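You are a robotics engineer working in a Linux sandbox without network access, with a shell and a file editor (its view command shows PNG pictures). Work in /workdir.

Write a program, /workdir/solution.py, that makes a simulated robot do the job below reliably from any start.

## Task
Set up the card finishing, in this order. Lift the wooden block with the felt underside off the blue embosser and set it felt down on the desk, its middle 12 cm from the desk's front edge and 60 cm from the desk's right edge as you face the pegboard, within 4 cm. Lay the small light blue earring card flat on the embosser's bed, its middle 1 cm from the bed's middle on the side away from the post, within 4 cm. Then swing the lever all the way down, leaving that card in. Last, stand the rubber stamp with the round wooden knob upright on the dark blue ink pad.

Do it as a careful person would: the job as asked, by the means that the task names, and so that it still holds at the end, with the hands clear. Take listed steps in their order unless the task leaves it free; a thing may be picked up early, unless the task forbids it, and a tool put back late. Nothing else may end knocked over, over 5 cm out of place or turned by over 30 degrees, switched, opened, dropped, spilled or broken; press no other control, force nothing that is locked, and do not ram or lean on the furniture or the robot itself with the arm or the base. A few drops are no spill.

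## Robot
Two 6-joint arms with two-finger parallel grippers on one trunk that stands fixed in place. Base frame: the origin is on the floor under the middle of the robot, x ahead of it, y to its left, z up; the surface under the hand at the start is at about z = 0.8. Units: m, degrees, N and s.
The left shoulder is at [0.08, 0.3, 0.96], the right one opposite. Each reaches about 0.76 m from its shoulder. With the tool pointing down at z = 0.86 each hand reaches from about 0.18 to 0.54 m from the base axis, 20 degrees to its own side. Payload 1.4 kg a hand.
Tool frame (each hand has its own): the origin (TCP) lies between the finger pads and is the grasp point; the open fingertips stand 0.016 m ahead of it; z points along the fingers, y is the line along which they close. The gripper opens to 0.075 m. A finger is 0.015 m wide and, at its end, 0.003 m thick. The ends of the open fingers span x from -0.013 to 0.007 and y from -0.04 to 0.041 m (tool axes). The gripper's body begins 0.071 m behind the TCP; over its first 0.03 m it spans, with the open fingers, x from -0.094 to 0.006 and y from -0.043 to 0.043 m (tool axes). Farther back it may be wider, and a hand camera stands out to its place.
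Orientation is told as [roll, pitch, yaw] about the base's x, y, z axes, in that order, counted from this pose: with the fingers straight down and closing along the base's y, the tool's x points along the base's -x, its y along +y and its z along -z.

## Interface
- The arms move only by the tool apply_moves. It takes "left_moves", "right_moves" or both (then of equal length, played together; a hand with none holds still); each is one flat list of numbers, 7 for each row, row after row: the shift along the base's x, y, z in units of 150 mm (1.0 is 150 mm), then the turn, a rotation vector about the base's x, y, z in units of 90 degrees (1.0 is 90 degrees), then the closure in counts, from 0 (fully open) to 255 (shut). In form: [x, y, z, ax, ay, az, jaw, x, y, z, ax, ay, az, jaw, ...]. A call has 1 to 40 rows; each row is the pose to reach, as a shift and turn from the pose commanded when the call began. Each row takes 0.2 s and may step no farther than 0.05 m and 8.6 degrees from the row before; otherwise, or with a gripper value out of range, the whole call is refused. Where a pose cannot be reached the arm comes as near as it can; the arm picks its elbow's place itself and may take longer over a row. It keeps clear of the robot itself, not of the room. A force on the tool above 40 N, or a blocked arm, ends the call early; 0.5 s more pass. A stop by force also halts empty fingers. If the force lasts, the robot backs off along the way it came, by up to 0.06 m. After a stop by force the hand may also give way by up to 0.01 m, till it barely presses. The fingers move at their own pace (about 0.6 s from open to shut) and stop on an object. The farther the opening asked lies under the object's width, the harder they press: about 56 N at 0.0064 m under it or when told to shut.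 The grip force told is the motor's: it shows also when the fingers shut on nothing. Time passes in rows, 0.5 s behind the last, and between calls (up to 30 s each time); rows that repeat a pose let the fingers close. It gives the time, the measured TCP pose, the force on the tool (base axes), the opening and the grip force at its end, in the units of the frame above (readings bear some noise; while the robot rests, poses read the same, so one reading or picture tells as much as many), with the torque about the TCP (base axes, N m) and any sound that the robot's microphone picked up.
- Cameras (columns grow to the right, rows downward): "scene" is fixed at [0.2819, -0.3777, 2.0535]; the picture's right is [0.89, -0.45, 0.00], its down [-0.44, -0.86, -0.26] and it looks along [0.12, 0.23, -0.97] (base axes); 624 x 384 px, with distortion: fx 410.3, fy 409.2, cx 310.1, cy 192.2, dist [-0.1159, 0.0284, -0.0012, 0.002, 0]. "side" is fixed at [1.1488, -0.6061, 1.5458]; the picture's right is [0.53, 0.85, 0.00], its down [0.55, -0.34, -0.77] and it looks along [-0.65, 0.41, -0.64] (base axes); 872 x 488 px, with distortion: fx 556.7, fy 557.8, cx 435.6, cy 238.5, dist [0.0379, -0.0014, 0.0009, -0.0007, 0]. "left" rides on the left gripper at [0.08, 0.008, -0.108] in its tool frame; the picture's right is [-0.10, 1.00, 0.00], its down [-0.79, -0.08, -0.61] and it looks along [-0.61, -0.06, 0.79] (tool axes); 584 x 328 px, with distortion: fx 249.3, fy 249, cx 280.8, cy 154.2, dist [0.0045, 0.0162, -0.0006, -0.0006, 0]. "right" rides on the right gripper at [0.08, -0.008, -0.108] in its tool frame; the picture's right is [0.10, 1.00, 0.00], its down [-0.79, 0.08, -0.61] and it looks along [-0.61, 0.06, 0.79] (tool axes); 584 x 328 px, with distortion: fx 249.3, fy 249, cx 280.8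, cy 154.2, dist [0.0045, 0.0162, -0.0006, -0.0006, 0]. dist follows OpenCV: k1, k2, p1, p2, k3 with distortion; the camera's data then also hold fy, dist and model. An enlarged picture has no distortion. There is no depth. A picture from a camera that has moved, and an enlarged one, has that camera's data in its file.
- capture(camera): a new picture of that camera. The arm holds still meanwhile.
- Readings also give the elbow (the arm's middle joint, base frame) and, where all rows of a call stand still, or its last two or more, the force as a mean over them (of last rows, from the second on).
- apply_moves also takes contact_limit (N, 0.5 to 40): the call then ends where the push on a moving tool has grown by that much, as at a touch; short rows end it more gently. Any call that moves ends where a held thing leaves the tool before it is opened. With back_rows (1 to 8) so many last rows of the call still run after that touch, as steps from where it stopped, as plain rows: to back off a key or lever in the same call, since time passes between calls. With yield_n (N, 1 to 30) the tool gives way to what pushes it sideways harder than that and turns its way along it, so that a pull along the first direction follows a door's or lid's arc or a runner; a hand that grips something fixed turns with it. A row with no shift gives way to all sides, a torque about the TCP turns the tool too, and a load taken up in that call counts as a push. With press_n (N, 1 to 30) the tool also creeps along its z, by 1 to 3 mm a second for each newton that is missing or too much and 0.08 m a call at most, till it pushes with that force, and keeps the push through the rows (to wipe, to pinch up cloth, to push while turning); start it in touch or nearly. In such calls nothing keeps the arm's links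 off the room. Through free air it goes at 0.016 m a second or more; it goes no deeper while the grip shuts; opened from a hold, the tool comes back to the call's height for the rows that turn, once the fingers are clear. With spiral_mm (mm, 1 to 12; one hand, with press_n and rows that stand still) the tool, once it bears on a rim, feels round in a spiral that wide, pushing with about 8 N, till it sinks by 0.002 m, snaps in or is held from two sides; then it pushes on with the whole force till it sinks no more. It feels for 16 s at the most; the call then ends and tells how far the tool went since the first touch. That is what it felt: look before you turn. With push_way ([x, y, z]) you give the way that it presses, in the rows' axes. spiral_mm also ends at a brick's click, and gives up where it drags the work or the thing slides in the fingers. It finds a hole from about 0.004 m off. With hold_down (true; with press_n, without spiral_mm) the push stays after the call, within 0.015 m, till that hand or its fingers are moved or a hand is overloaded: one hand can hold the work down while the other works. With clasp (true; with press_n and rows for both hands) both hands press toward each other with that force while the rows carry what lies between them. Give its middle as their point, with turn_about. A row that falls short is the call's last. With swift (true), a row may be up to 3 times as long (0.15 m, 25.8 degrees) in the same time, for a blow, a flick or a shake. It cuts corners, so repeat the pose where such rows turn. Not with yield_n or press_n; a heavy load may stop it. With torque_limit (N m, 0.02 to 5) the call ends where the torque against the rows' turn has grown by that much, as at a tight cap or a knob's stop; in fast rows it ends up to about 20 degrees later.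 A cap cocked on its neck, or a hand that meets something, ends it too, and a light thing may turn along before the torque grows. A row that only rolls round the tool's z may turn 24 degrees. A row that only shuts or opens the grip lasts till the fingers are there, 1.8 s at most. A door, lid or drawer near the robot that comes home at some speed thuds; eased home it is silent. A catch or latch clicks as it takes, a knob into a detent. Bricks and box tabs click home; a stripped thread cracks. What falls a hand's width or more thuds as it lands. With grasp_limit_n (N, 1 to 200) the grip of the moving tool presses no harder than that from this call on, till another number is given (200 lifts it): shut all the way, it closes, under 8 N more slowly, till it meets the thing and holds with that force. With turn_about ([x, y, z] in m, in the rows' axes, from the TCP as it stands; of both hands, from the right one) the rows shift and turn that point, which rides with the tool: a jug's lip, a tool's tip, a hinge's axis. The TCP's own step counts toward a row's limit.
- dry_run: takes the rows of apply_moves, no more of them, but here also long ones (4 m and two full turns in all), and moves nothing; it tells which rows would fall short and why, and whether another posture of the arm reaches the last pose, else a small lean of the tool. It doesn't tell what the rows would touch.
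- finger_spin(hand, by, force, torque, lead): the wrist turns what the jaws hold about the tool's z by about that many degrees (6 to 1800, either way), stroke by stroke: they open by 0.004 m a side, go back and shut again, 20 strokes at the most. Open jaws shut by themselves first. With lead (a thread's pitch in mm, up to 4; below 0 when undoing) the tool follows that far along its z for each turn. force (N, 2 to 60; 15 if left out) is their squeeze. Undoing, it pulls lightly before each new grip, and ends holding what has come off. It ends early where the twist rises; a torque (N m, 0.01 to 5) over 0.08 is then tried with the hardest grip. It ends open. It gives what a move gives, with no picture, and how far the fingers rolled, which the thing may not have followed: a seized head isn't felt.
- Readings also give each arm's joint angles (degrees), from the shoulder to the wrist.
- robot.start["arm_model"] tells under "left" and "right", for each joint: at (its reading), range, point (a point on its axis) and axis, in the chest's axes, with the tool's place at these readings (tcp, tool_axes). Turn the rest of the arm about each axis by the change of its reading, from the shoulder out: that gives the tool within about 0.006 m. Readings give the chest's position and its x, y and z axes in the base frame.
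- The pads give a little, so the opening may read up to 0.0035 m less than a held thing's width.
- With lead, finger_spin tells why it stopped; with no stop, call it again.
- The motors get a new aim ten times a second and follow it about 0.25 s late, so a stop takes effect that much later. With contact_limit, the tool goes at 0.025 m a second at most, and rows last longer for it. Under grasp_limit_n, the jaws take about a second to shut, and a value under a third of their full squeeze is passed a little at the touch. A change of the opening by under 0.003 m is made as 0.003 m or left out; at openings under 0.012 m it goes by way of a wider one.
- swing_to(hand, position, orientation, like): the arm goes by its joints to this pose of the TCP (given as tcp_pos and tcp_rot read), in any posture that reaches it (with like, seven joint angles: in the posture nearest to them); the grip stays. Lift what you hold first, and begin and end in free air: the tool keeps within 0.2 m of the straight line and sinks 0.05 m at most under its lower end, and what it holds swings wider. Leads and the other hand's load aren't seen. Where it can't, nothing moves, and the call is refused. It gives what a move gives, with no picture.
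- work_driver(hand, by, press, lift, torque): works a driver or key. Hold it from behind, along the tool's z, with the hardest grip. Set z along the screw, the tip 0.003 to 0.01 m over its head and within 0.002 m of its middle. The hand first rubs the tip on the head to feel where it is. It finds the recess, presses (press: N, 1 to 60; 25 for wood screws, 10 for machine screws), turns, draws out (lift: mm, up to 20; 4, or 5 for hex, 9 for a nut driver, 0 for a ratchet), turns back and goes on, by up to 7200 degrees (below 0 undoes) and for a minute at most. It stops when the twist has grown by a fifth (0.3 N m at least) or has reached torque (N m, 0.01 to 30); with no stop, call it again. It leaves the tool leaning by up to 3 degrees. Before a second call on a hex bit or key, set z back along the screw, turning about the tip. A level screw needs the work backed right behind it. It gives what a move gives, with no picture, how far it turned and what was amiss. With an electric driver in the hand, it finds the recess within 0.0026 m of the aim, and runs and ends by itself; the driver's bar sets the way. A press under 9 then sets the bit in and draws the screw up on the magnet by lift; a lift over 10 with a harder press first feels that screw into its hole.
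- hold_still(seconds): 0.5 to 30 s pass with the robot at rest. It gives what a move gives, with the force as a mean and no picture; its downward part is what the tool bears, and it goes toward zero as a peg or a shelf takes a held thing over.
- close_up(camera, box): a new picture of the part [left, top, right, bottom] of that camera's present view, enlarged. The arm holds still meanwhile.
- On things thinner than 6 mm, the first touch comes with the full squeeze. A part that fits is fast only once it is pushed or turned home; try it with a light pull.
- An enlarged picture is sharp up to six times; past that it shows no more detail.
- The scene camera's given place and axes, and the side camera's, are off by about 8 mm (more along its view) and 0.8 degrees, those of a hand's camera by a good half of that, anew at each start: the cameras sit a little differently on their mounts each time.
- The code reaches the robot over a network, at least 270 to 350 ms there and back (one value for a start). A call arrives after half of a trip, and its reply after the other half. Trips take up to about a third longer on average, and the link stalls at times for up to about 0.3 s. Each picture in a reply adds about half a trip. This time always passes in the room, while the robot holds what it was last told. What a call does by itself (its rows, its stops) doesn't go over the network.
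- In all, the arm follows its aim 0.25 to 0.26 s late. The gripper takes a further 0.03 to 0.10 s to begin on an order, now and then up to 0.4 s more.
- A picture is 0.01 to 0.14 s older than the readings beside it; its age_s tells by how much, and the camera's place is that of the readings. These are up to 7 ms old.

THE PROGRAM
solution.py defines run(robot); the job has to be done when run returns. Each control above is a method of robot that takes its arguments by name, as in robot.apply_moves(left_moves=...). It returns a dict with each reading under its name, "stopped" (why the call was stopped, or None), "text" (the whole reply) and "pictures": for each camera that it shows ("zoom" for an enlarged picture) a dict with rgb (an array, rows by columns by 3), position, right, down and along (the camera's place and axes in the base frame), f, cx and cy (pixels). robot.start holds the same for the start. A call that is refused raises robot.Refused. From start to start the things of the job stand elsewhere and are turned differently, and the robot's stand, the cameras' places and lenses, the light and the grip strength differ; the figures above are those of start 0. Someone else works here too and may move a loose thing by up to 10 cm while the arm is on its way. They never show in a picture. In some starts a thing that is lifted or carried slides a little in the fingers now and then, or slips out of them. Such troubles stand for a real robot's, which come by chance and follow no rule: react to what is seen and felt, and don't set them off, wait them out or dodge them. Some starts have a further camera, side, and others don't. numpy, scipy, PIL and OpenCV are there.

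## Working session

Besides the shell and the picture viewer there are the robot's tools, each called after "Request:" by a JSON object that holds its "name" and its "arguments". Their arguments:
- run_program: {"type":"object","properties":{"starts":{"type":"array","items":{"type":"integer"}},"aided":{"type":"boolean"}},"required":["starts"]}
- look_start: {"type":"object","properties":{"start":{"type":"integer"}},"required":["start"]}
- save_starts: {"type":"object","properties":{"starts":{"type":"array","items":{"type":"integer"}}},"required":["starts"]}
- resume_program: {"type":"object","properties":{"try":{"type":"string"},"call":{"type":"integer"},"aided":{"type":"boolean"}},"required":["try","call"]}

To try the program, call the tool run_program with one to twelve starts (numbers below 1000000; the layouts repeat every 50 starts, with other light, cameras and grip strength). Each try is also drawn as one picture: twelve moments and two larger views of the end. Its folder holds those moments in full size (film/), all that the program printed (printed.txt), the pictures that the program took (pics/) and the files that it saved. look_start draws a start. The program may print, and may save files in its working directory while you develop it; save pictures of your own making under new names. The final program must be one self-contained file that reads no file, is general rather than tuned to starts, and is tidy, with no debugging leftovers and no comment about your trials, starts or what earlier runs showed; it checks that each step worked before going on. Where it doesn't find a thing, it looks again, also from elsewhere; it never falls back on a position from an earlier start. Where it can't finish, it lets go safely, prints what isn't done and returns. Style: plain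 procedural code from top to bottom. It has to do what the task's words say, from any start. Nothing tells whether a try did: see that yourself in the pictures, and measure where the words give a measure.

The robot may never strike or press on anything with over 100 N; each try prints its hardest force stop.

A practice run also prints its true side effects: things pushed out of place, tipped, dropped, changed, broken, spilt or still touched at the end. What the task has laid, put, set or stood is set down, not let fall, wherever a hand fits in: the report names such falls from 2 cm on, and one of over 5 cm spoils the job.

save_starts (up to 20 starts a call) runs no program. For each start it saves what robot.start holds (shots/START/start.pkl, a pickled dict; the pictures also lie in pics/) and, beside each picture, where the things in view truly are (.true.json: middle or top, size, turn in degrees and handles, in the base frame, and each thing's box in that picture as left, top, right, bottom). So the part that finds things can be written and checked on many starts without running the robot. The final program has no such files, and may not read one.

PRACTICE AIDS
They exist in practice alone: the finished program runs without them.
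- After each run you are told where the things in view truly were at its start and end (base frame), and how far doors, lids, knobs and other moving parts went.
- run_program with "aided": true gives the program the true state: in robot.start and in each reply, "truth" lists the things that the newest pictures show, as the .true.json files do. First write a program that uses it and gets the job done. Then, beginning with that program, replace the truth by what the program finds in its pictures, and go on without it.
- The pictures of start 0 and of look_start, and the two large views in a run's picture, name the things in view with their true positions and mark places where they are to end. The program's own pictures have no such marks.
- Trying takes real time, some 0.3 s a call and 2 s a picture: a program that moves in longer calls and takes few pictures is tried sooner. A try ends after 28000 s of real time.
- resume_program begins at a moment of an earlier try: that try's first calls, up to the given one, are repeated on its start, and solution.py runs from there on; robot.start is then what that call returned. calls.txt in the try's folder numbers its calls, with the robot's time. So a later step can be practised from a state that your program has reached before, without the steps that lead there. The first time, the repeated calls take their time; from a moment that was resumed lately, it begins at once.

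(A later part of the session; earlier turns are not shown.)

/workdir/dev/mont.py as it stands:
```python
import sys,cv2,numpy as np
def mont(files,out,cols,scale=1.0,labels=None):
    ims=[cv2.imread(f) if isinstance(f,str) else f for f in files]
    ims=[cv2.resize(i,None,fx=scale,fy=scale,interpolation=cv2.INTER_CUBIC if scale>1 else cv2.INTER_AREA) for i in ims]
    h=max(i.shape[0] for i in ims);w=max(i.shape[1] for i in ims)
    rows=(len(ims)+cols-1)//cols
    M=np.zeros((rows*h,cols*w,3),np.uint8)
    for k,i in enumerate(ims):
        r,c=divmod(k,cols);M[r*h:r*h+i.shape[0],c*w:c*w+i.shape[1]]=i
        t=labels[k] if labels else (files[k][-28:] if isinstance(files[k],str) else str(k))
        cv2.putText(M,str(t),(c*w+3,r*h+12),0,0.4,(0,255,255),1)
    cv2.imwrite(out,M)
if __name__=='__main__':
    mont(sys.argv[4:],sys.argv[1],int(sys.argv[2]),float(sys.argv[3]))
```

View /workdir/dev/m1.png

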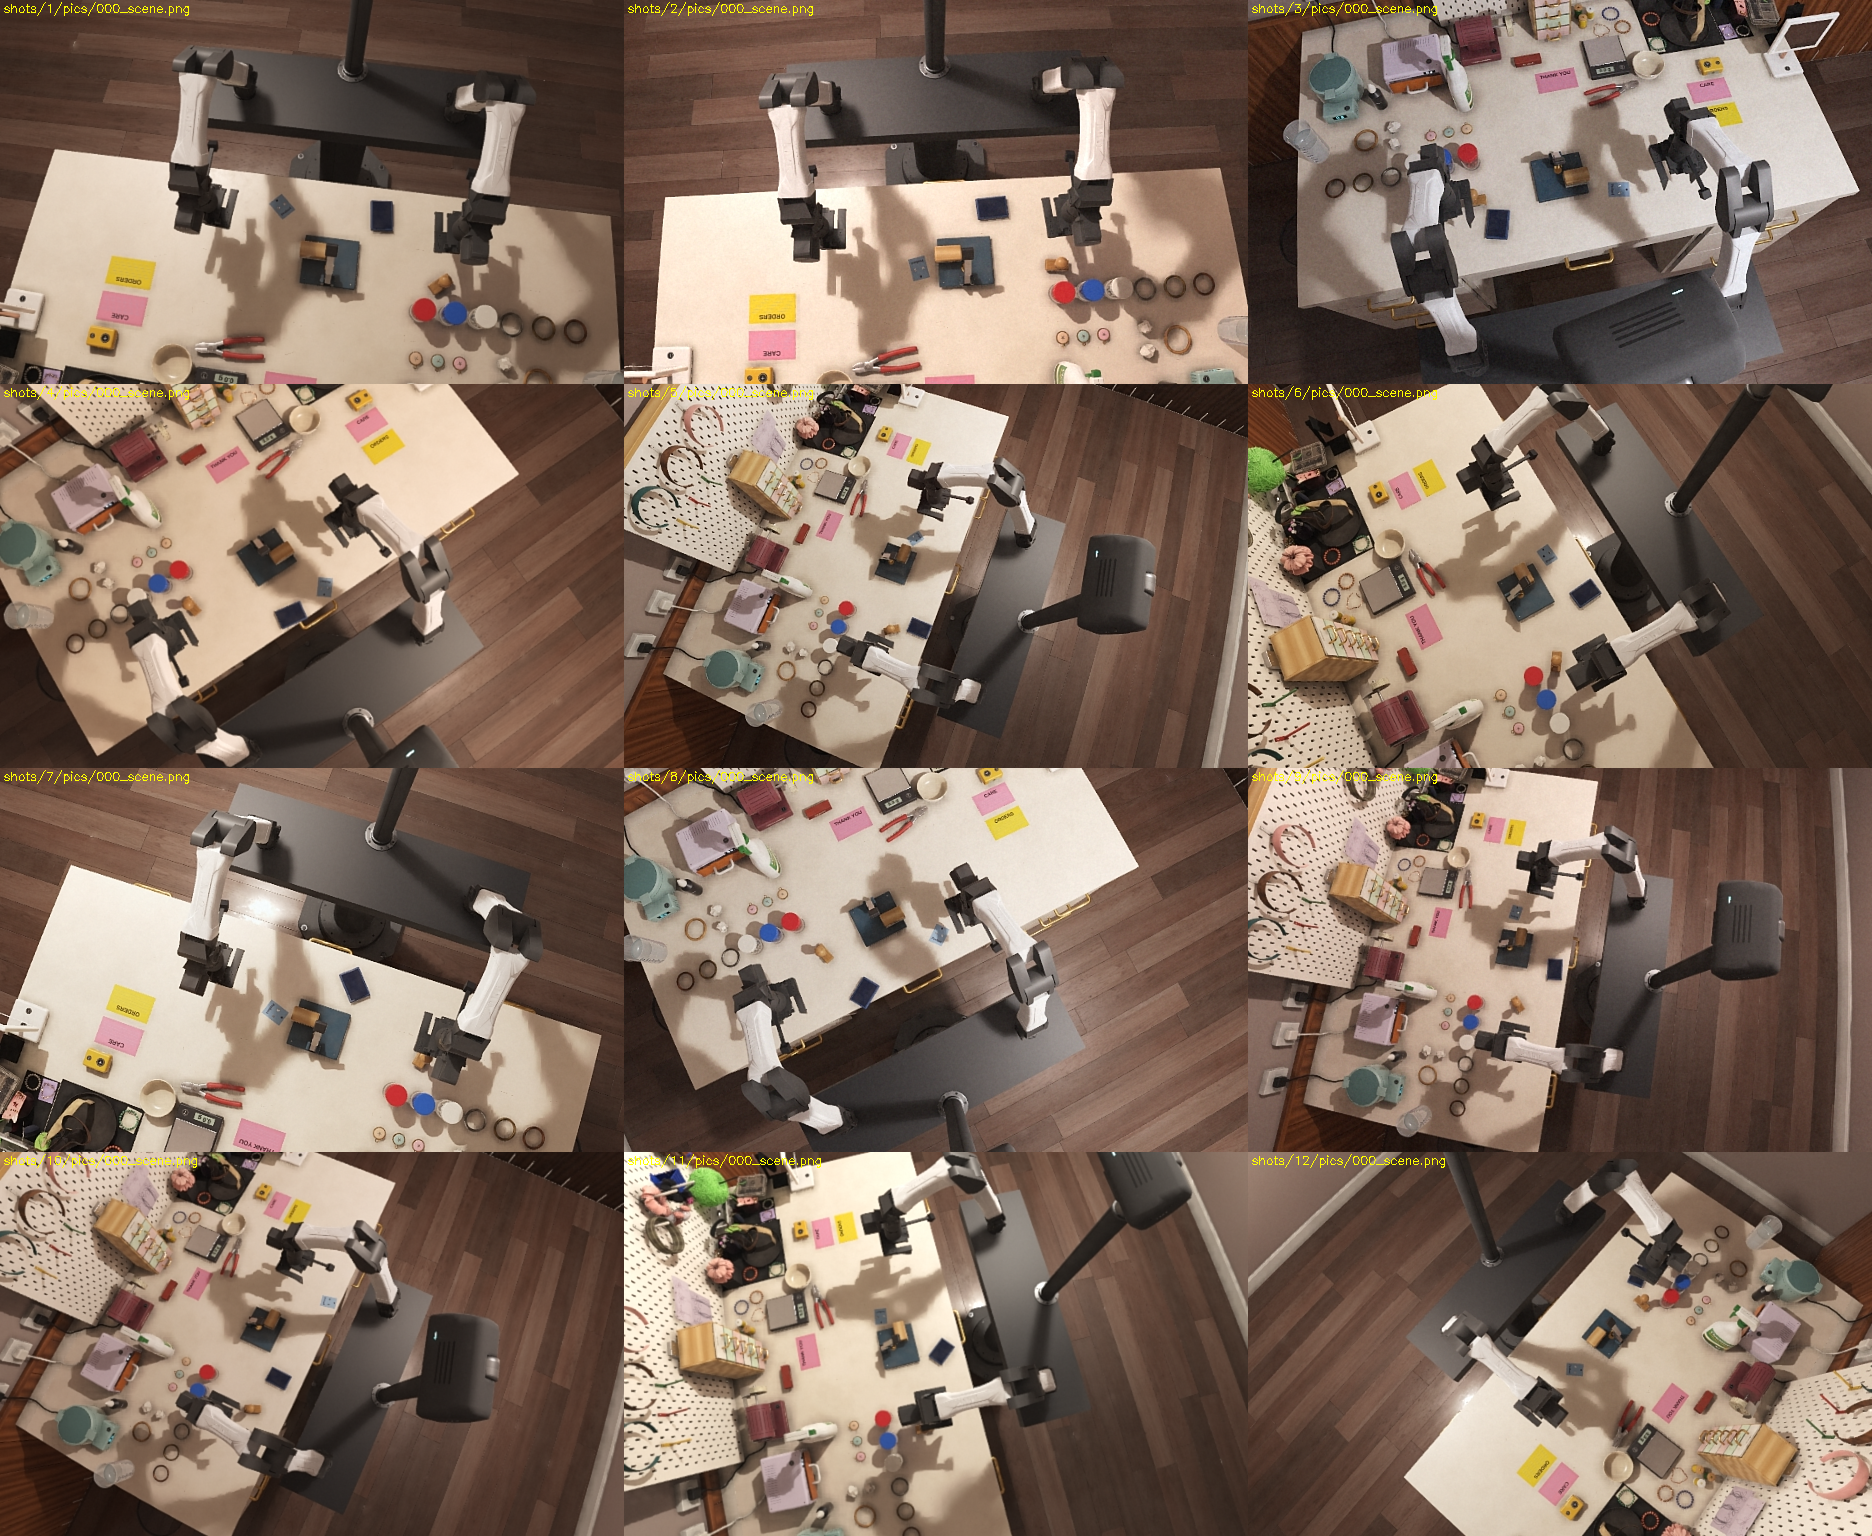

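```bash
cd /workdir; cat > solution.py <<'E'
import numpy as np, cv2, pickle
def proj(p,P):
    R=np.array([p['right'],p['down'],p['along']]); q=R@(np.array(P)-p['position'])
    K=np.array([[p['f'],0,p['cx']],[0,p.get('fy',p['f']),p['cy']],[0,0,1]])
    return cv2.projectPoints(q[None],np.zeros(3),np.zeros(3),K,np.array(p.get('dist',np.zeros(5)),float))[0].ravel()
def run(robot):
    s=robot.start
    print([k for k in dir(robot) if not k.startswith('_')])
    T={t['name']:t for t in s['truth']} if isinstance(s['truth'],list) else s['truth']
    print(T.keys())
    out=[]
    for cam in ['side','scene']:
        p=s['pictures'][cam]
        for n,r in [('card embosser',.13),('earring card',.06),('rubber stamp',.07),('ink pad',.07)]:
            c=np.array(T[n]['centre'])+[0,0,0.02*(n=='card embosser')]
            u=proj(p,c); d=np.linalg.norm(c-p['position']); h=r*p['f']/d
            o=robot.close_up(camera=cam,box=[int(u[0]-h*1.4),int(u[1]-h),int(u[0]+h*1.4),int(u[1]+h)])
            z=o['pictures']['zoom']; print(o['text'],{k:(v if k!='rgb' else v.shape) for k,v in z.items()})
            out.append(z)
    pickle.dump(out,open('zooms.pkl','wb'))
E
```

```text
(no output)
```

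Request:
{"name": "run_program", "arguments": {"starts": [0,4,20], "aided": true}}

```text
start 0: the program ran to its end; ended at 4 s after 8 calls; force stops 0; side effects: none; picture: runs/003_start0/film.png
truly, at the start (base frame, m): felt wiping block middle [0.545, -0.045, 0.829], turned -90.0 degrees; desk front top [0.48, -0.05, 0.8], turned -90.0 degrees; earring card middle [0.431, -0.15, 0.8], turned -35.0 degrees; embosser bed top [0.56, 0.0, 0.812], turned -90.0 degrees; embosser lever middle [0.584, 0.0, 0.88], turned to -0.0 degrees (shut 0.0, open 45.0); rubber stamp middle [0.478, 0.204, 0.839], turned 108.0 degrees; ink pad middle [0.38, 0.093, 0.807], turned 147.0 degrees; blue jar lid middle [0.665, 0.315, 0.867], turned -90.0 degrees; blue bead jar middle [0.665, 0.315, 0.835], turned -90.0 degrees; red jar lid middle [0.665, 0.24, 0.867], turned -90.0 degrees; red bead jar middle [0.665, 0.24, 0.835], turned -90.0 degrees; white jar lid middle [0.665, 0.39, 0.867], turned -90.0 degrees; white bead jar middle [0.665, 0.39, 0.835], turned -90.0 degrees; bangle middle [0.67, 0.48, 0.803], turned -90.0 degrees; card embosser middle [0.565, 0.0, 0.821], turned -90.0 degrees; wide shallow drawer middle [0.543, -0.039, 0.698], slid to 0.0 (shut 0.0, open 0.36)
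truly, at the end (base frame, m): felt wiping block middle [0.545, -0.045, 0.829], turned -90.0 degrees; desk front top [0.48, -0.05, 0.8], turned -90.0 degrees; earring card middle [0.431, -0.15, 0.8], turned -35.0 degrees; embosser bed top [0.56, 0.0, 0.812], turned -90.0 degrees; embosser lever middle [0.584, 0.0, 0.88], turned to -0.0 degrees (shut 0.0, open 45.0); rubber stamp middle [0.478, 0.204, 0.839], turned 108.0 degrees; ink pad middle [0.38, 0.093, 0.807], turned 147.0 degrees; blue jar lid middle [0.665, 0.315, 0.867], turned -90.0 degrees; blue bead jar middle [0.665, 0.315, 0.835], turned -90.0 degrees; red jar lid middle [0.665, 0.24, 0.867], turned -90.0 degrees; red bead jar middle [0.665, 0.24, 0.835], turned -90.0 degrees; white jar lid middle [0.665, 0.39, 0.867], turned -90.0 degrees; white bead jar middle [0.665, 0.39, 0.835], turned -90.0 degrees; bangle middle [0.67, 0.48, 0.803], turned -90.0 degrees; card embosser middle [0.565, 0.0, 0.821], turned -90.0 degrees; wide shallow drawer middle [0.543, -0.039, 0.698], slid to 0.0 (shut 0.0, open 0.36)
truly, parts that move: embosser lever turns from 0 (shut) to 45 (open) degrees: -0 at the start, -0 to -0 on the way, -0 at the end; wide shallow drawer slides from 0 (shut) to 360 (open) mm: 0 at the start, 0 to 0 on the way, 0 at the end
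e bead jar', 'bangle', 'card embosser', 'wide shallow drawer'])
3.70 times; it has an f, cx and cy of its own {'position': array([ 1.1488, -0.6061,  1.5458]), 'right': array([0.5286, 0.8489, 0.    ]), 'down': array([ 0.5454, -0.3396, -0.7663]), 'along': array([-0.6505,  0.405 , -0.6425]), 'f': 2060.3, 'cx': 45.4, 'cy': 216.0, 'age_s': 0.041, 'rgb': (487, 872, 3)}
8.28 times; it has an f, cx and cy of its own {'position': array([ 1.1488, -0.6061,  1.5458]), 'right': array([0.5286, 0.8489, 0.    ]), 'down': array([ 0.5454, -0.3396, -0.7663]), 'along': array([-0.6505,  0.405 , -0.6425]), 'f': 4607.7, 'cx': 407.8, 'cy': 144.2, 'age_s': 0.032, 'rgb': (487, 872, 3)}
8.02 times; it has an f, cx and cy of its own {'position': array([ 1.1488, -0.6061,  1.5458]), 'right': array([0.5286, 0.8489, 0.    ]), 'down': array([ 0.5454, -0.3396, -0.7663]), 'along': array([-0.6505,  0.405 , -0.6425]), 'f': 4464.9, 'cx': -782.7, 'cy': 611.3, 'age_s': 0.033, 'rgb': (487, 872, 3)}
8.01 times; it has an f, cx and cy of its own {'position': array([ 1.1488, -0.6061,  1.5458]), 'right': array([0.5286, 0.8489, 0.    ]), 'down': array([ 0.5454, -0.3396, -0.7663]), 'along': array([-0.6505,  0.405 , -0.6425]), 'f': 4458.9, 'cx': -223.2, 'cy': 571.1, 'age_s': 0.034, 'rgb': (487, 872, 3)}
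4.61 times; it has an f, cx and cy of its own {'position': array([ 0.2819, -0.3777,  2.0535]), 'right': array([ 0.8921, -0.4519,  0.    ]), 'down': array([-0.4363, -0.8613, -0.2604]), 'along': array([ 0.1177,  0.2323, -0.9655]), 'f': 1891.5, 'cx': 193.9, 'cy': 387.3, 'age_s': 0.065, 'rgb': (382, 624, 3)}
9.74 times; it has an f, cx and cy of its own {'position': array([ 0.2819, -0.3777,  2.0535]), 'right': array([ 0.8921, -0.4519,  0.    ]), 'down': array([-0.4363, -0.8613, -0.2604]), 'along': array([ 0.1177,  0.2323, -0.9655]), 'f': 3997.4, 'cx': 225.3, 'cy': -7.9, 'age_s': 0.046, 'rgb': (382, 624, 3)}
8.90 times; it has an f, cx and cy of its own {'position': array([ 0.2819, -0.3777,  2.0535]), 'right': array([ 0.8921, -0.4519,  0.    ]), 'down': array([-0.4363, -0.8613, -0.2604]), 'along': array([ 0.1177,  0.2323, -0.9655]), 'f': 3649.8, 'cx': 560.2, 'cy': 938.0, 'age_s': 0.037, 'rgb': (382, 624, 3)}
8.79 times; it has an f, cx and cy of its own {'position': array([ 0.2819, -0.3777,  2.0535]), 'right': array([ 0.8921, -0.4519,  0.    ]), 'down': array([-0.4363, -0.8613, -0.2604]), 'along': array([ 0.1177,  0.2323, -0.9655]), 'f': 3605.0, 'cx': 657.2, 'cy': 533.5, 'age_s': 0.085, 'rgb': (382, 624, 3)}

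start 4: the program ran to its end; ended at 4 s after 8 calls; force stops 0; side effects: none; picture: runs/003_start4/film.png
truly, at the start (base frame, m): felt wiping block middle [0.495, -0.095, 0.829], turned -90.0 degrees; desk front top [0.43, -0.1, 0.8], turned -90.0 degrees; earring card middle [0.336, -0.148, 0.8], turned 51.0 degrees; embosser bed top [0.51, -0.05, 0.812], turned -90.0 degrees; embosser lever middle [0.534, -0.05, 0.88], turned to -0.0 degrees (shut 0.0, open 45.0); rubber stamp middle [0.513, 0.225, 0.839], turned 8.0 degrees; ink pad middle [0.322, -0.014, 0.807], turned -100.0 degrees; blue jar lid middle [0.615, 0.265, 0.867], turned -90.0 degrees; white jar lid middle [0.615, 0.34, 0.867], turned -90.0 degrees; blue bead jar middle [0.615, 0.265, 0.835], turned -90.0 degrees; white bead jar middle [0.615, 0.34, 0.835], turned -90.0 degrees; red jar lid middle [0.615, 0.19, 0.867], turned -90.0 degrees; red bead jar middle [0.615, 0.19, 0.835], turned -90.0 degrees; bangle middle [0.62, 0.43, 0.803], turned -90.0 degrees; card embosser middle [0.515, -0.05, 0.821], turned -90.0 degrees; wide shallow drawer middle [0.493, -0.089, 0.698], slid to 0.0 (shut 0.0, open 0.36)
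truly, at the end (base frame, m): felt wiping block middle [0.495, -0.095, 0.829], turned -90.0 degrees; desk front top [0.43, -0.1, 0.8], turned -90.0 degrees; earring card middle [0.336, -0.148, 0.8], turned 51.0 degrees; embosser bed top [0.51, -0.05, 0.812], turned -90.0 degrees; embosser lever middle [0.534, -0.05, 0.88], turned to -0.0 degrees (shut 0.0, open 45.0); rubber stamp middle [0.513, 0.225, 0.839], turned 8.0 degrees; ink pad middle [0.322, -0.014, 0.807], turned -100.0 degrees; blue jar lid middle [0.615, 0.265, 0.867], turned -90.0 degrees; white jar lid middle [0.615, 0.34, 0.867], turned -90.0 degrees; blue bead jar middle [0.615, 0.265, 0.835], turned -90.0 degrees; white bead jar middle [0.615, 0.34, 0.835], turned -90.0 degrees; red jar lid middle [0.615, 0.19, 0.867], turned -90.0 degrees; red bead jar middle [0.615, 0.19, 0.835], turned -90.0 degrees; bangle middle [0.62, 0.43, 0.803], turned -90.0 degrees; card embosser middle [0.515, -0.05, 0.821], turned -90.0 degrees; wide shallow drawer middle [0.493, -0.089, 0.698], slid to 0.0 (shut 0.0, open 0.36)
truly, parts that move: embosser lever turns from 0 (shut) to 45 (open) degrees: -0 at the start, -0 to -0 on the way, -0 at the end; wide shallow drawer slides from 0 (shut) to 360 (open) mm: 0 at the start, 0 to 0 on the way, 0 at the end
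d bead jar', 'bangle', 'card embosser', 'wide shallow drawer'])
3.00 times; it has an f, cx and cy of its own {'position': array([1.0888, 0.4303, 1.5826]), 'right': array([-0.5492,  0.8357,  0.    ]), 'down': array([ 0.5142,  0.3379, -0.7883]), 'along': array([-0.6588, -0.4329, -0.6153]), 'f': 1974.5, 'cx': 600.6, 'cy': 4.5, 'age_s': 0.119, 'rgb': (487, 872, 3)}
7.51 times; it has an f, cx and cy of its own {'position': array([1.0888, 0.4303, 1.5826]), 'right': array([-0.5492,  0.8357,  0.    ]), 'down': array([ 0.5142,  0.3379, -0.7883]), 'along': array([-0.6588, -0.4329, -0.6153]), 'f': 4941.3, 'cx': 718.3, 'cy': 108.8, 'age_s': 0.088, 'rgb': (487, 872, 3)}
5.17 times; it has an f, cx and cy of its own {'position': array([1.0888, 0.4303, 1.5826]), 'right': array([-0.5492,  0.8357,  0.    ]), 'down': array([ 0.5142,  0.3379, -0.7883]), 'along': array([-0.6588, -0.4329, -0.6153]), 'f': 3397.1, 'cx': -91.4, 'cy': -562.7, 'age_s': 0.114, 'rgb': (487, 872, 3)}
6.18 times; it has an f, cx and cy of its own {'position': array([1.0888, 0.4303, 1.5826]), 'right': array([-0.5492,  0.8357,  0.    ]), 'down': array([ 0.5142,  0.3379, -0.7883]), 'along': array([-0.6588, -0.4329, -0.6153]), 'f': 4063.9, 'cx': 266.6, 'cy': 15.6, 'age_s': 0.119, 'rgb': (487, 872, 3)}
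4.39 times; it has an f, cx and cy of its own {'position': array([ 0.237 , -0.0075,  2.1016]), 'right': array([-0.5586, -0.8294,  0.    ]), 'down': array([-0.8209,  0.5529, -0.1429]), 'along': array([ 0.1185, -0.0798, -0.9897]), 'f': 1877.9, 'cx': 492.5, 'cy': 298.4, 'age_s': 0.072, 'rgb': (382, 624, 3)}
9.75 times; it has an f, cx and cy of its own {'position': array([ 0.237 , -0.0075,  2.1016]), 'right': array([-0.5586, -0.8294,  0.    ]), 'down': array([-0.8209,  0.5529, -0.1429]), 'along': array([ 0.1185, -0.0798, -0.9897]), 'f': 4169.3, 'cx': 122.6, 'cy': 109.8, 'age_s': 0.098, 'rgb': (382, 624, 3)}
8.13 times; it has an f, cx and cy of its own {'position': array([ 0.237 , -0.0075,  2.1016]), 'right': array([-0.5586, -0.8294,  0.    ]), 'down': array([-0.8209,  0.5529, -0.1429]), 'along': array([ 0.1185, -0.0798, -0.9897]), 'f': 3474.4, 'cx': 1272.3, 'cy': -31.6, 'age_s': 0.107, 'rgb': (382, 624, 3)}
8.07 times; it has an f, cx and cy of its own {'position': array([ 0.237 , -0.0075,  2.1016]), 'right': array([-0.5586, -0.8294,  0.    ]), 'down': array([-0.8209,  0.5529, -0.1429]), 'along': array([ 0.1185, -0.0798, -0.9897]), 'f': 3448.6, 'cx': 430.5, 'cy': -103.8, 'age_s': 0.112, 'rgb': (382, 624, 3)}

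start 20: the program crashed; ended at 0 s after 0 calls; force stops 0; side effects: none; picture: runs/003_start20/film.png
truly, at the start (base frame, m): felt wiping block middle [0.445, -0.045, 0.829], turned -90.0 degrees; desk front top [0.38, -0.05, 0.8], turned -90.0 degrees; earring card middle [0.51, -0.172, 0.8], turned 176.0 degrees; embosser bed top [0.46, 0.0, 0.812], turned -90.0 degrees; embosser lever middle [0.484, 0.0, 0.88], turned to -0.0 degrees (shut 0.0, open 45.0); rubber stamp middle [0.432, 0.203, 0.839], turned 148.0 degrees; ink pad middle [0.327, 0.051, 0.807], turned -177.0 degrees; blue jar lid middle [0.565, 0.315, 0.867], turned -90.0 degrees; blue bead jar middle [0.565, 0.315, 0.835], turned -90.0 degrees; red jar lid middle [0.565, 0.24, 0.867], turned -90.0 degrees; red bead jar middle [0.565, 0.24, 0.835], turned -90.0 degrees; white jar lid middle [0.565, 0.39, 0.867], turned -90.0 degrees; white bead jar middle [0.565, 0.39, 0.835], turned -90.0 degrees; bangle middle [0.57, 0.48, 0.803], turned -90.0 degrees; index card middle [0.565, -0.52, 0.801], turned -90.0 degrees; resin pendant middle [0.68, 0.295, 0.803], turned 0.0 degrees
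truly, at the end (base frame, m): felt wiping block middle [0.445, -0.045, 0.829], turned -90.0 degrees; desk front top [0.38, -0.05, 0.8], turned -90.0 degrees; earring card middle [0.51, -0.172, 0.8], turned 176.0 degrees; embosser bed top [0.46, 0.0, 0.812], turned -90.0 degrees; embosser lever middle [0.484, 0.0, 0.88], turned to -0.0 degrees (shut 0.0, open 45.0); rubber stamp middle [0.432, 0.203, 0.839], turned 148.0 degrees; ink pad middle [0.327, 0.051, 0.807], turned -177.0 degrees; blue jar lid middle [0.565, 0.315, 0.867], turned -90.0 degrees; blue bead jar middle [0.565, 0.315, 0.835], turned -90.0 degrees; red jar lid middle [0.565, 0.24, 0.867], turned -90.0 degrees; red bead jar middle [0.565, 0.24, 0.835], turned -90.0 degrees; white jar lid middle [0.565, 0.39, 0.867], turned -90.0 degrees; white bead jar middle [0.565, 0.39, 0.835], turned -90.0 degrees; bangle middle [0.57, 0.48, 0.803], turned -90.0 degrees; index card middle [0.565, -0.52, 0.801], turned -90.0 degrees; resin pendant middle [0.68, 0.295, 0.803], turned 0.0 degrees
truly, parts that move: embosser lever turns from 0 (shut) to 45 (open) degrees: -0 at the start, -0 to -0 on the way, -0 at the end
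['Refused', 'start']
dict_keys(['felt wiping block', 'desk front', 'earring card', 'embosser bed', 'embosser lever', 'rubber stamp', 'ink pad', 'blue jar lid', 'blue bead jar', 'red jar lid', 'red bead jar', 'white jar lid', 'white bead jar', 'bangle', 'index card', 'resin pendant'])
Traceback (most recent call last):
  File "solution.py", line 15, in run
    c=np.array(T[n]['centre'])+[0,0,0.02*(n=='card embosser')]
               ~^^^
KeyError: 'card embosser'
```

```bash
cd /workdir; ls runs runs/003_start0 runs/003_start0/pics runs/003_start0/film; cat runs/003_start0/calls.txt; python3 dev/mont.py dev/m1.png 2 1 $(ls runs/003_start0/pics/*zoom*.png | head -4) $(ls runs/003_start4/pics/*zoom*.png | head -4)
```

```text
runs:
003_start0
003_start20
003_start4

runs/003_start0:
calls.txt
film
film.png
pics
printed.txt
solution.py
zooms.pkl

runs/003_start0/film:
00_0s.png
01_0s.png
02_0s.png
03_0s.png
04_0s.png
05_0s.png
06_4s.png
07_4s.png
08_4s.png
09_4s.png
10_4s.png
11_4s.png

runs/003_start0/pics:
000_left.json
000_left.png
000_right.json
000_right.png
000_scene.json
000_scene.png
000_side.json
000_side.png
001_zoom.json
001_zoom.png
002_zoom.json
002_zoom.png
003_zoom.json
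003_zoom.png
004_zoom.json
004_zoom.png
005_zoom.json
005_zoom.png
006_zoom.json
006_zoom.png
007_zoom.json
007_zoom.png
008_zoom.json
008_zoom.png
1 0.2 s close_up
2 0.7 s close_up
3 1.1 s close_up
4 1.6 s close_up
5 2.1 s close_up
6 2.5 s close_up
7 3.0 s close_up
8 3.4 s close_up
```

View /workdir/dev/m1.png

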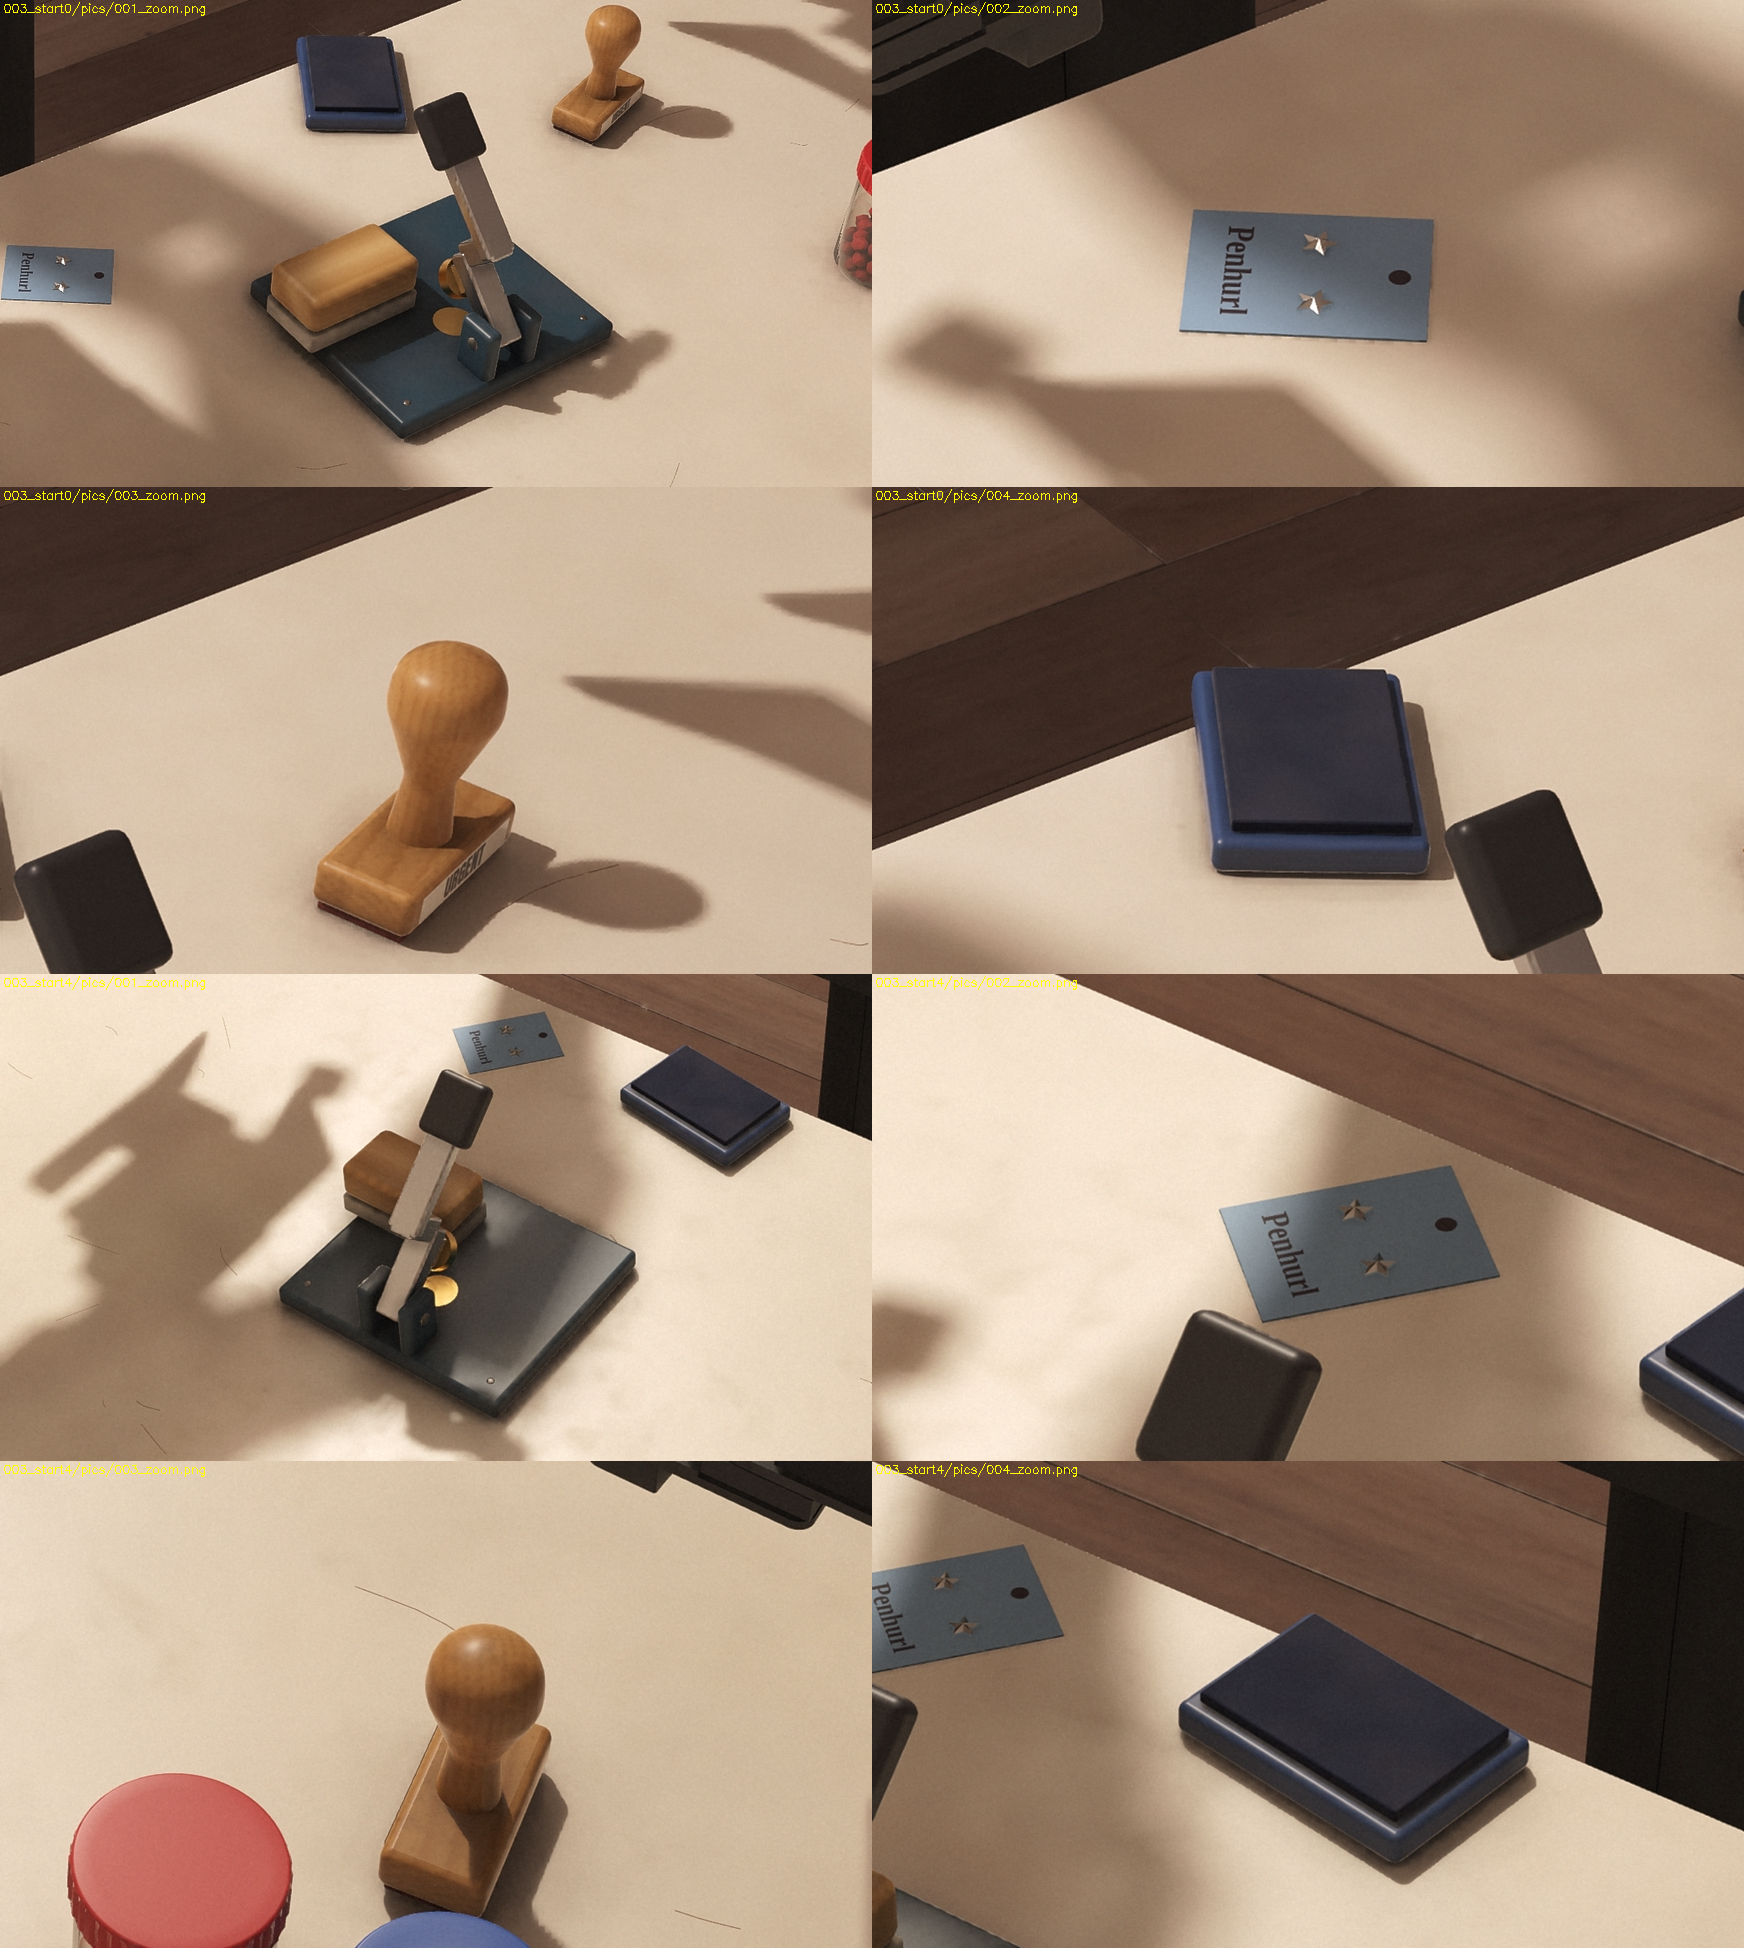

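```bash
cd /workdir; cat > dev/kin.py <<'E'
import numpy as np, pickle
from scipy.spatial.transform import Rotation as Rot
st=pickle.load(open('/workdir/shots/0/start.pkl','rb'))
M=st['arm_model']; CH=np.array(st['chest position'])
def rv(v): return Rot.from_rotvec(v).as_matrix()
def fk(h,q,full=False):
    m=M[h]; R=np.eye(3); t=CH.copy(); ax=[];pt=[]
    for a,p,q0,qi in zip(m['axis'],m['point'],m['at'],q):
        a=np.array(a);p=np.array(p); ax.append(R@a); pt.append(R@p+t)
        Ri=rv(a*np.radians(qi-q0)); t=t+R@(p-Ri@p); R=R@Ri
    P=R@m['tcp']+t; Rt=R@np.array(m['tool_axes']).T
    return (P,Rt,np.array(ax),np.array(pt)) if full else (P,Rt)
def ik(h,P,R,q=None):
    q=np.array(M[h]['at'] if q is None else q,float); lim=np.array(M[h]['range'])
    for i in range(100):
        p,r,ax,pt=fk(h,q,True)
        e=np.r_[P-p,0.2*Rot.from_matrix(R@r.T).as_rotvec()]
        if np.linalg.norm(e)<2e-4: break
        J=np.c_[np.cross(ax,p-pt),0.2*ax].T
        d=J.T@np.linalg.solve(J@J.T+1e-4*np.eye(6),e)
        d*=min(1,0.3/np.abs(d).max())
        q=np.clip(q+np.degrees(d),lim[:,0],lim[:,1])
    mg=np.delete(np.minimum(q-lim[:,0],lim[:,1]-q),2).min()
    return q,np.linalg.norm(e),mg
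def side(az,inc,s):
    a,i=np.radians([az,inc]); z=np.array([np.cos(a)*np.cos(i),np.sin(a)*np.cos(i),-np.sin(i)])
    x=s*np.array([-np.sin(a),np.cos(a),0]); return np.c_[x,np.cross(z,x),z]
def down(yaw): return rv([0,0,np.radians(yaw)])@np.diag([-1.,1,-1])
if __name__=='__main__':
    np.set_printoptions(precision=0,suppress=True,linewidth=200)
    print(fk('right',st['right_joint angles'])[1]*1000)
    for P in [(0.23,-0.1,0.803),(0.23,-0.2,.803),(0.28,-0.12,.803),(0.33,-0.1,.803),(0.33,-0.2,.803),(0.44,-0.06,.83),(0.54,0.04,.83)]:
      for s in (1,-1):
        print(P,'cam left' if s>0 else 'cam right')
        for inc in (10,25,40):
            o=[]
            for az in (0,20,40,60,75,90,110):
                q0=np.array(M['right']['at']);q0[4]=0;q0[6]=s*80
                q,e,mg=ik('right',np.array(P),side(az,inc,s),q0)
                o.append('%3d:%3.0f'%(az,mg) if e<1e-3 else '%3d: --'%az)
            print('   inc',inc,' '.join(o))
E
python3 dev/kin.py
```

```text
[[-1000.    -4.   -15.]
 [   -4.  1000.    -7.]
 [   15.    -7. -1000.]]
(0.23, -0.1, 0.803) cam left
   inc 10   0: --  20: --  40: --  60: --  75: --  90: 12 110: 10
   inc 25   0: --  20: --  40: --  60: --  75:  6  90: 19 110: 23
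   inc 40   0: --  20: --  40: --  60:  1  75: 10  90: 22 110: 38
(0.23, -0.1, 0.803) cam right
   inc 10   0:  8  20: --  40: --  60: --  75: --  90: -- 110: --
   inc 25   0: 23  20:  9  40: --  60: --  75: --  90: -- 110: --
   inc 40   0: 30  20: 13  40:  0  60: --  75: --  90: -- 110: --
(0.23, -0.2, 0.803) cam left
   inc 10   0: --  20: --  40: --  60:  7  75: 10  90: 17 110: 11
   inc 25   0: --  20: --  40: --  60:  4  75: 20  90: 26 110: 32
   inc 40   0: --  20: --  40: --  60:  5  75: 17  90: 29 110: 42
(0.23, -0.2, 0.803) cam right
   inc 10   0:  8  20: --  40: --  60: --  75: --  90: -- 110: --
   inc 25   0:  5  20: --  40: --  60: --  75: --  90: -- 110: --
   inc 40   0:  5  20: --  40: --  60: --  75: --  90: -- 110: --
(0.28, -0.12, 0.803) cam left
   inc 10   0: --  20: --  40: --  60: --  75: --  90:  9 110: 14
   inc 25   0: --  20: --  40: --  60:  6  75: 18  90: 24 110: 25
   inc 40   0: --  20: --  40:  1  60: 11  75: 22  90: 35 110: 38
(0.28, -0.12, 0.803) cam right
   inc 10   0:  7  20: --  40: --  60: --  75: --  90: -- 110: --
   inc 25   0: 21  20:  3  40: --  60: --  75: --  90: -- 110: --
   inc 40   0: 25  20: 10  40:  0  60: --  75: --  90: -- 110: --
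(0.33, -0.1, 0.803) cam left
   inc 10   0: --  20: --  40: --  60: --  75:  3  90: 10 110: 12
   inc 25   0: --  20: --  40: --  60: 18  75: 29  90: 24 110: 24
   inc 40   0: --  20:  9  40: 13  60: 23  75: 34  90: 40 110: 38
(0.33, -0.1, 0.803) cam right
   inc 10   0: --  20: --  40: --  60: --  75: --  90: -- 110: --
   inc 25   0: 28  20:  8  40: --  60: --  75: --  90: -- 110: --
   inc 40   0: 33  20: 19  40: 11  60: 10  75: --  90: -- 110: --
(0.33, -0.2, 0.803) cam left
   inc 10   0: --  20: --  40: --  60:  7  75:  8  90: 13 110: --
   inc 25   0: --  20: --  40:  4  60: 22  75: 23  90: 25 110: 16
   inc 40   0: --  20:  1  40: 11  60: 26  75: 39  90: 38 110: 32
(0.33, -0.2, 0.803) cam right
   inc 10   0: --  20: --  40: --  60: --  75: --  90: -- 110: --
   inc 25   0:  6  20: --  40: --  60: --  75: --  90: -- 110: --
   inc 40   0: 12  20:  1  40: --  60: --  75: --  90: -- 110: --
(0.44, -0.06, 0.83) cam left
   inc 10   0: --  20: --  40: --  60: 10  75: 25  90: 12 110: --
   inc 25   0:  8  20: 23  40: 27  60: 44  75: 34  90: 26 110: 18
   inc 40   0:  2  20: 22  40: 40  60: 53  75: 47  90: 40 110: 26
(0.44, -0.06, 0.83) cam right
   inc 10   0: 14  20: --  40: --  60: --  75:  7  90: -- 110: --
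   inc 25   0: 43  20: 30  40: 23  60: 12  75: --  90: -- 110: --
   inc 40   0: 53  20: 44  40: 26  60:  7  75: --  90: -- 110: --
(0.54, 0.04, 0.83) cam left
   inc 10   0: 19  20: 19  40: 21  60: 32  75: 34  90: 19 110: --
   inc 25   0:  7  20: 22  40: 33  60: 46  75: 41  90: 30 110: --
   inc 40   0: --  20: 19  40: 35  60: 53  75: 51  90: 12 110: --
(0.54, 0.04, 0.83) cam right
   inc 10   0: 39  20: 26  40: 19  60: 21  75: 17  90:  5 110: --
   inc 25   0: 45  20: 39  40: 28  60: 15  75:  3  90: -- 110: --
   inc 40   0: 54  20: 44  40: 28  60: 10  75: --  90: -- 110: --
```

```bash
cd /workdir; cat > dev/lib0.py <<'E'
import numpy as np, cv2, pickle
from scipy.spatial.transform import Rotation as Rot
np.set_printoptions(precision=4,suppress=True,linewidth=200)
LOG=[]; S={}
def rv(v): return Rot.from_rotvec(v).as_matrix()
def side(az,inc,s,roll=0):
    a,i=np.radians([az,inc]); z=np.array([np.cos(a)*np.cos(i),np.sin(a)*np.cos(i),-np.sin(i)])
    x=s*np.array([-np.sin(a),np.cos(a),0]); return np.c_[x,np.cross(z,x),z]@rv([0,0,np.radians(roll)])
def down(yaw,lean=0): return rv([0,0,np.radians(yaw)])@rv([0,-np.radians(lean),0])@np.diag([-1.,1,-1])
def init(robot):
    S['r']=robot; S['o']=dict(robot.start); S['jaw']={'left':0,'right':0}; LOG.append(('start',{},robot.start)); S['T']={t['name']:t for t in robot.start.get('truth',[])}
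    S['f']=open('log.txt','w')
def P(*a): print(*a,file=S['f'],flush=True)
def call(n,**k):
    o=getattr(S['r'],n)(**k); LOG.append((n,k,o)); S['o'].update(o); S['T'].update({t['name']:t for t in o.get('truth') or []}); return o
def pose(h):
    o=S['o']; return np.array(o[h+'_tcp_pos']),Rot.from_euler('xyz',o[h+'_tcp_rot'],degrees=True).as_matrix()@np.diag([-1.,1,-1])
def rep(h,tag=''):
    o=S['o']; P(tag,'#%d'%(len(LOG)-1),o[h+'_tcp_pos'],o[h+'_tcp_rot'],'F',o[h+'_contact_force'],'gap',o[h+'_finger_gap'],o[h+'_gripper_force'],o['stopped'])
def shift(h,d,w=(0,0,0),gap=None,step=0.03,hold=0,**k):
    d=np.array(d,float);w=np.array(w,float)
    if gap is not None: S['jaw'][h]=int(round(255*(1-gap/0.075)))
    n=int(min(40,max(1,np.ceil(np.linalg.norm(d)/step),np.ceil(np.degrees(np.linalg.norm(w))/7))))
    rows=[]
    for i in list(range(1,n+1))+[n]*hold: rows+=[*(d*i/n/0.15),*(np.degrees(w)*i/n/90),S['jaw'][h]]
    return call('apply_moves',**{h+'_moves':[float(x) for x in rows]},**k)
def go(h,p,R=None,fix=0,**k):
    for i in range(fix+1):
        p0,R0=pose(h); w=np.zeros(3) if R is None else Rot.from_matrix(R@R0.T).as_rotvec()
        o=shift(h,np.array(p)-p0,w,**k)
        p1,R1=pose(h); rep(h,'go err %s %s'%(np.round((p1-p)*1000,1),'' if R is None else np.round(Rot.from_matrix(R1@R.T).as_rotvec(degrees=True),1)))
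    return o
def proj(p,X):
    R=np.array([p['right'],p['down'],p['along']]); q=(np.array(X,float).reshape(-1,3)-p['position'])@R.T
    K=np.array([[p['f'],0,p['cx']],[0,p.get('fy',p['f']),p['cy']],[0,0,1]])
    return cv2.projectPoints(q,np.zeros(3),np.zeros(3),K,np.array(p.get('dist',np.zeros(5)),float))[0].reshape(-1,2)
def zoom(cam,c,r):
    p=S['r'].start['pictures'][cam]; u=proj(p,c)[0]; h=r*p['f']/np.linalg.norm(c-p['position']); H,W=p['rgb'].shape[:2]
    return call('close_up',camera=cam,box=[max(0,int(u[0]-h*1.4)),max(0,int(u[1]-h)),min(W,int(u[0]+h*1.4)),min(H,int(u[1]+h))])['pictures']['zoom']
def run(robot):
    init(robot)
    try: main(robot)
    finally: pickle.dump(LOG,open('log.pkl','wb'))
E
cat > dev/t1.py <<'E'
def main(robot):
    h='right'
    o=go(h,[0.4,-0.3,1.0],down(0),fix=1); P(o['text']); P(o.keys(), o['pictures'].keys())
    go(h,[0.55,-0.25,1.05],down(0,60))
    p=np.array([0.6,-0.1,1.08])
    for roll in (-90,0):
      for gap in (0.075,0.0):
        R=side(0,-15,1,roll)
        if R[2,0]<-0.5: R=side(0,-15,1,-roll)
        go(h,p,R,gap=gap,hold=3,fix=0)
        c=pose(h)[0]-0.07*pose(h)[1][:,2]
        zoom('scene',c,0.11); zoom('side',c,0.11); call('capture',camera=h)
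    o=call('dry_run',right_moves=[-2.4,0,-1.8,0,0,0,0]); P(o)
E
cat dev/lib0.py dev/t1.py > solution.py
```

```text
(no output)
```

Request:
{"name": "run_program", "arguments": {"starts": [8], "aided": true}}

```text
start 8: the program ran to its end; ended at 21 s after 20 calls; force stops 0; side effects: none; picture: runs/004_start8/film.png
truly, at the start (base frame, m): felt wiping block middle [0.545, -0.095, 0.829], turned -90.0 degrees; desk front top [0.48, -0.1, 0.8], turned -90.0 degrees; earring card middle [0.432, -0.2, 0.8], turned -142.0 degrees; embosser bed top [0.56, -0.05, 0.812], turned -90.0 degrees; embosser lever middle [0.584, -0.05, 0.88], turned to -0.0 degrees (shut 0.0, open 45.0); rubber stamp middle [0.542, 0.149, 0.839], turned -165.0 degrees; ink pad middle [0.374, 0.089, 0.807], turned -58.0 degrees; blue jar lid middle [0.665, 0.265, 0.867], turned -90.0 degrees; white jar lid middle [0.665, 0.34, 0.867], turned -90.0 degrees; blue bead jar middle [0.665, 0.265, 0.835], turned -90.0 degrees; white bead jar middle [0.665, 0.34, 0.835], turned -90.0 degrees; red jar lid middle [0.665, 0.19, 0.867], turned -90.0 degrees; red bead jar middle [0.665, 0.19, 0.835], turned -90.0 degrees; card embosser middle [0.565, -0.05, 0.821], turned -90.0 degrees; bangle middle [0.67, 0.43, 0.803], turned -90.0 degrees; wide shallow drawer middle [0.543, -0.089, 0.698], slid to 0.0 (shut 0.0, open 0.36)
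truly, at the end (base frame, m): felt wiping block middle [0.545, -0.095, 0.829], turned -90.0 degrees; desk front top [0.48, -0.1, 0.8], turned -90.0 degrees; earring card middle [0.432, -0.2, 0.8], turned -142.0 degrees; embosser bed top [0.56, -0.05, 0.812], turned -90.0 degrees; embosser lever middle [0.584, -0.05, 0.88], turned to -0.0 degrees (shut 0.0, open 45.0); rubber stamp middle [0.542, 0.149, 0.839], turned -165.0 degrees; ink pad middle [0.374, 0.089, 0.807], turned -58.0 degrees; blue jar lid middle [0.665, 0.265, 0.867], turned -90.0 degrees; white jar lid middle [0.665, 0.34, 0.867], turned -90.0 degrees; blue bead jar middle [0.665, 0.265, 0.835], turned -90.0 degrees; white bead jar middle [0.665, 0.34, 0.835], turned -90.0 degrees; card embosser middle [0.565, -0.05, 0.821], turned -90.0 degrees; red jar lid middle [0.665, 0.19, 0.867], turned -90.0 degrees; red bead jar middle [0.665, 0.19, 0.835], turned -90.0 degrees; bangle middle [0.67, 0.43, 0.803], turned -90.0 degrees; left top drawer middle [0.541, 0.496, 0.672], slid to 0.0 (shut 0.0, open 0.36)
truly, parts that move: embosser lever turns from 0 (shut) to 45 (open) degrees: -0 at the start, -0 to -0 on the way, -0 at the end; wide shallow drawer slides from 0 (shut) to 360 (open) mm: 0 at the start, 0 to 0 on the way, 0 at the end; left top drawer slides from 0 (shut) to 360 (open) mm: 0 at the start, 0 to 0 on the way, 0 at the end
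```

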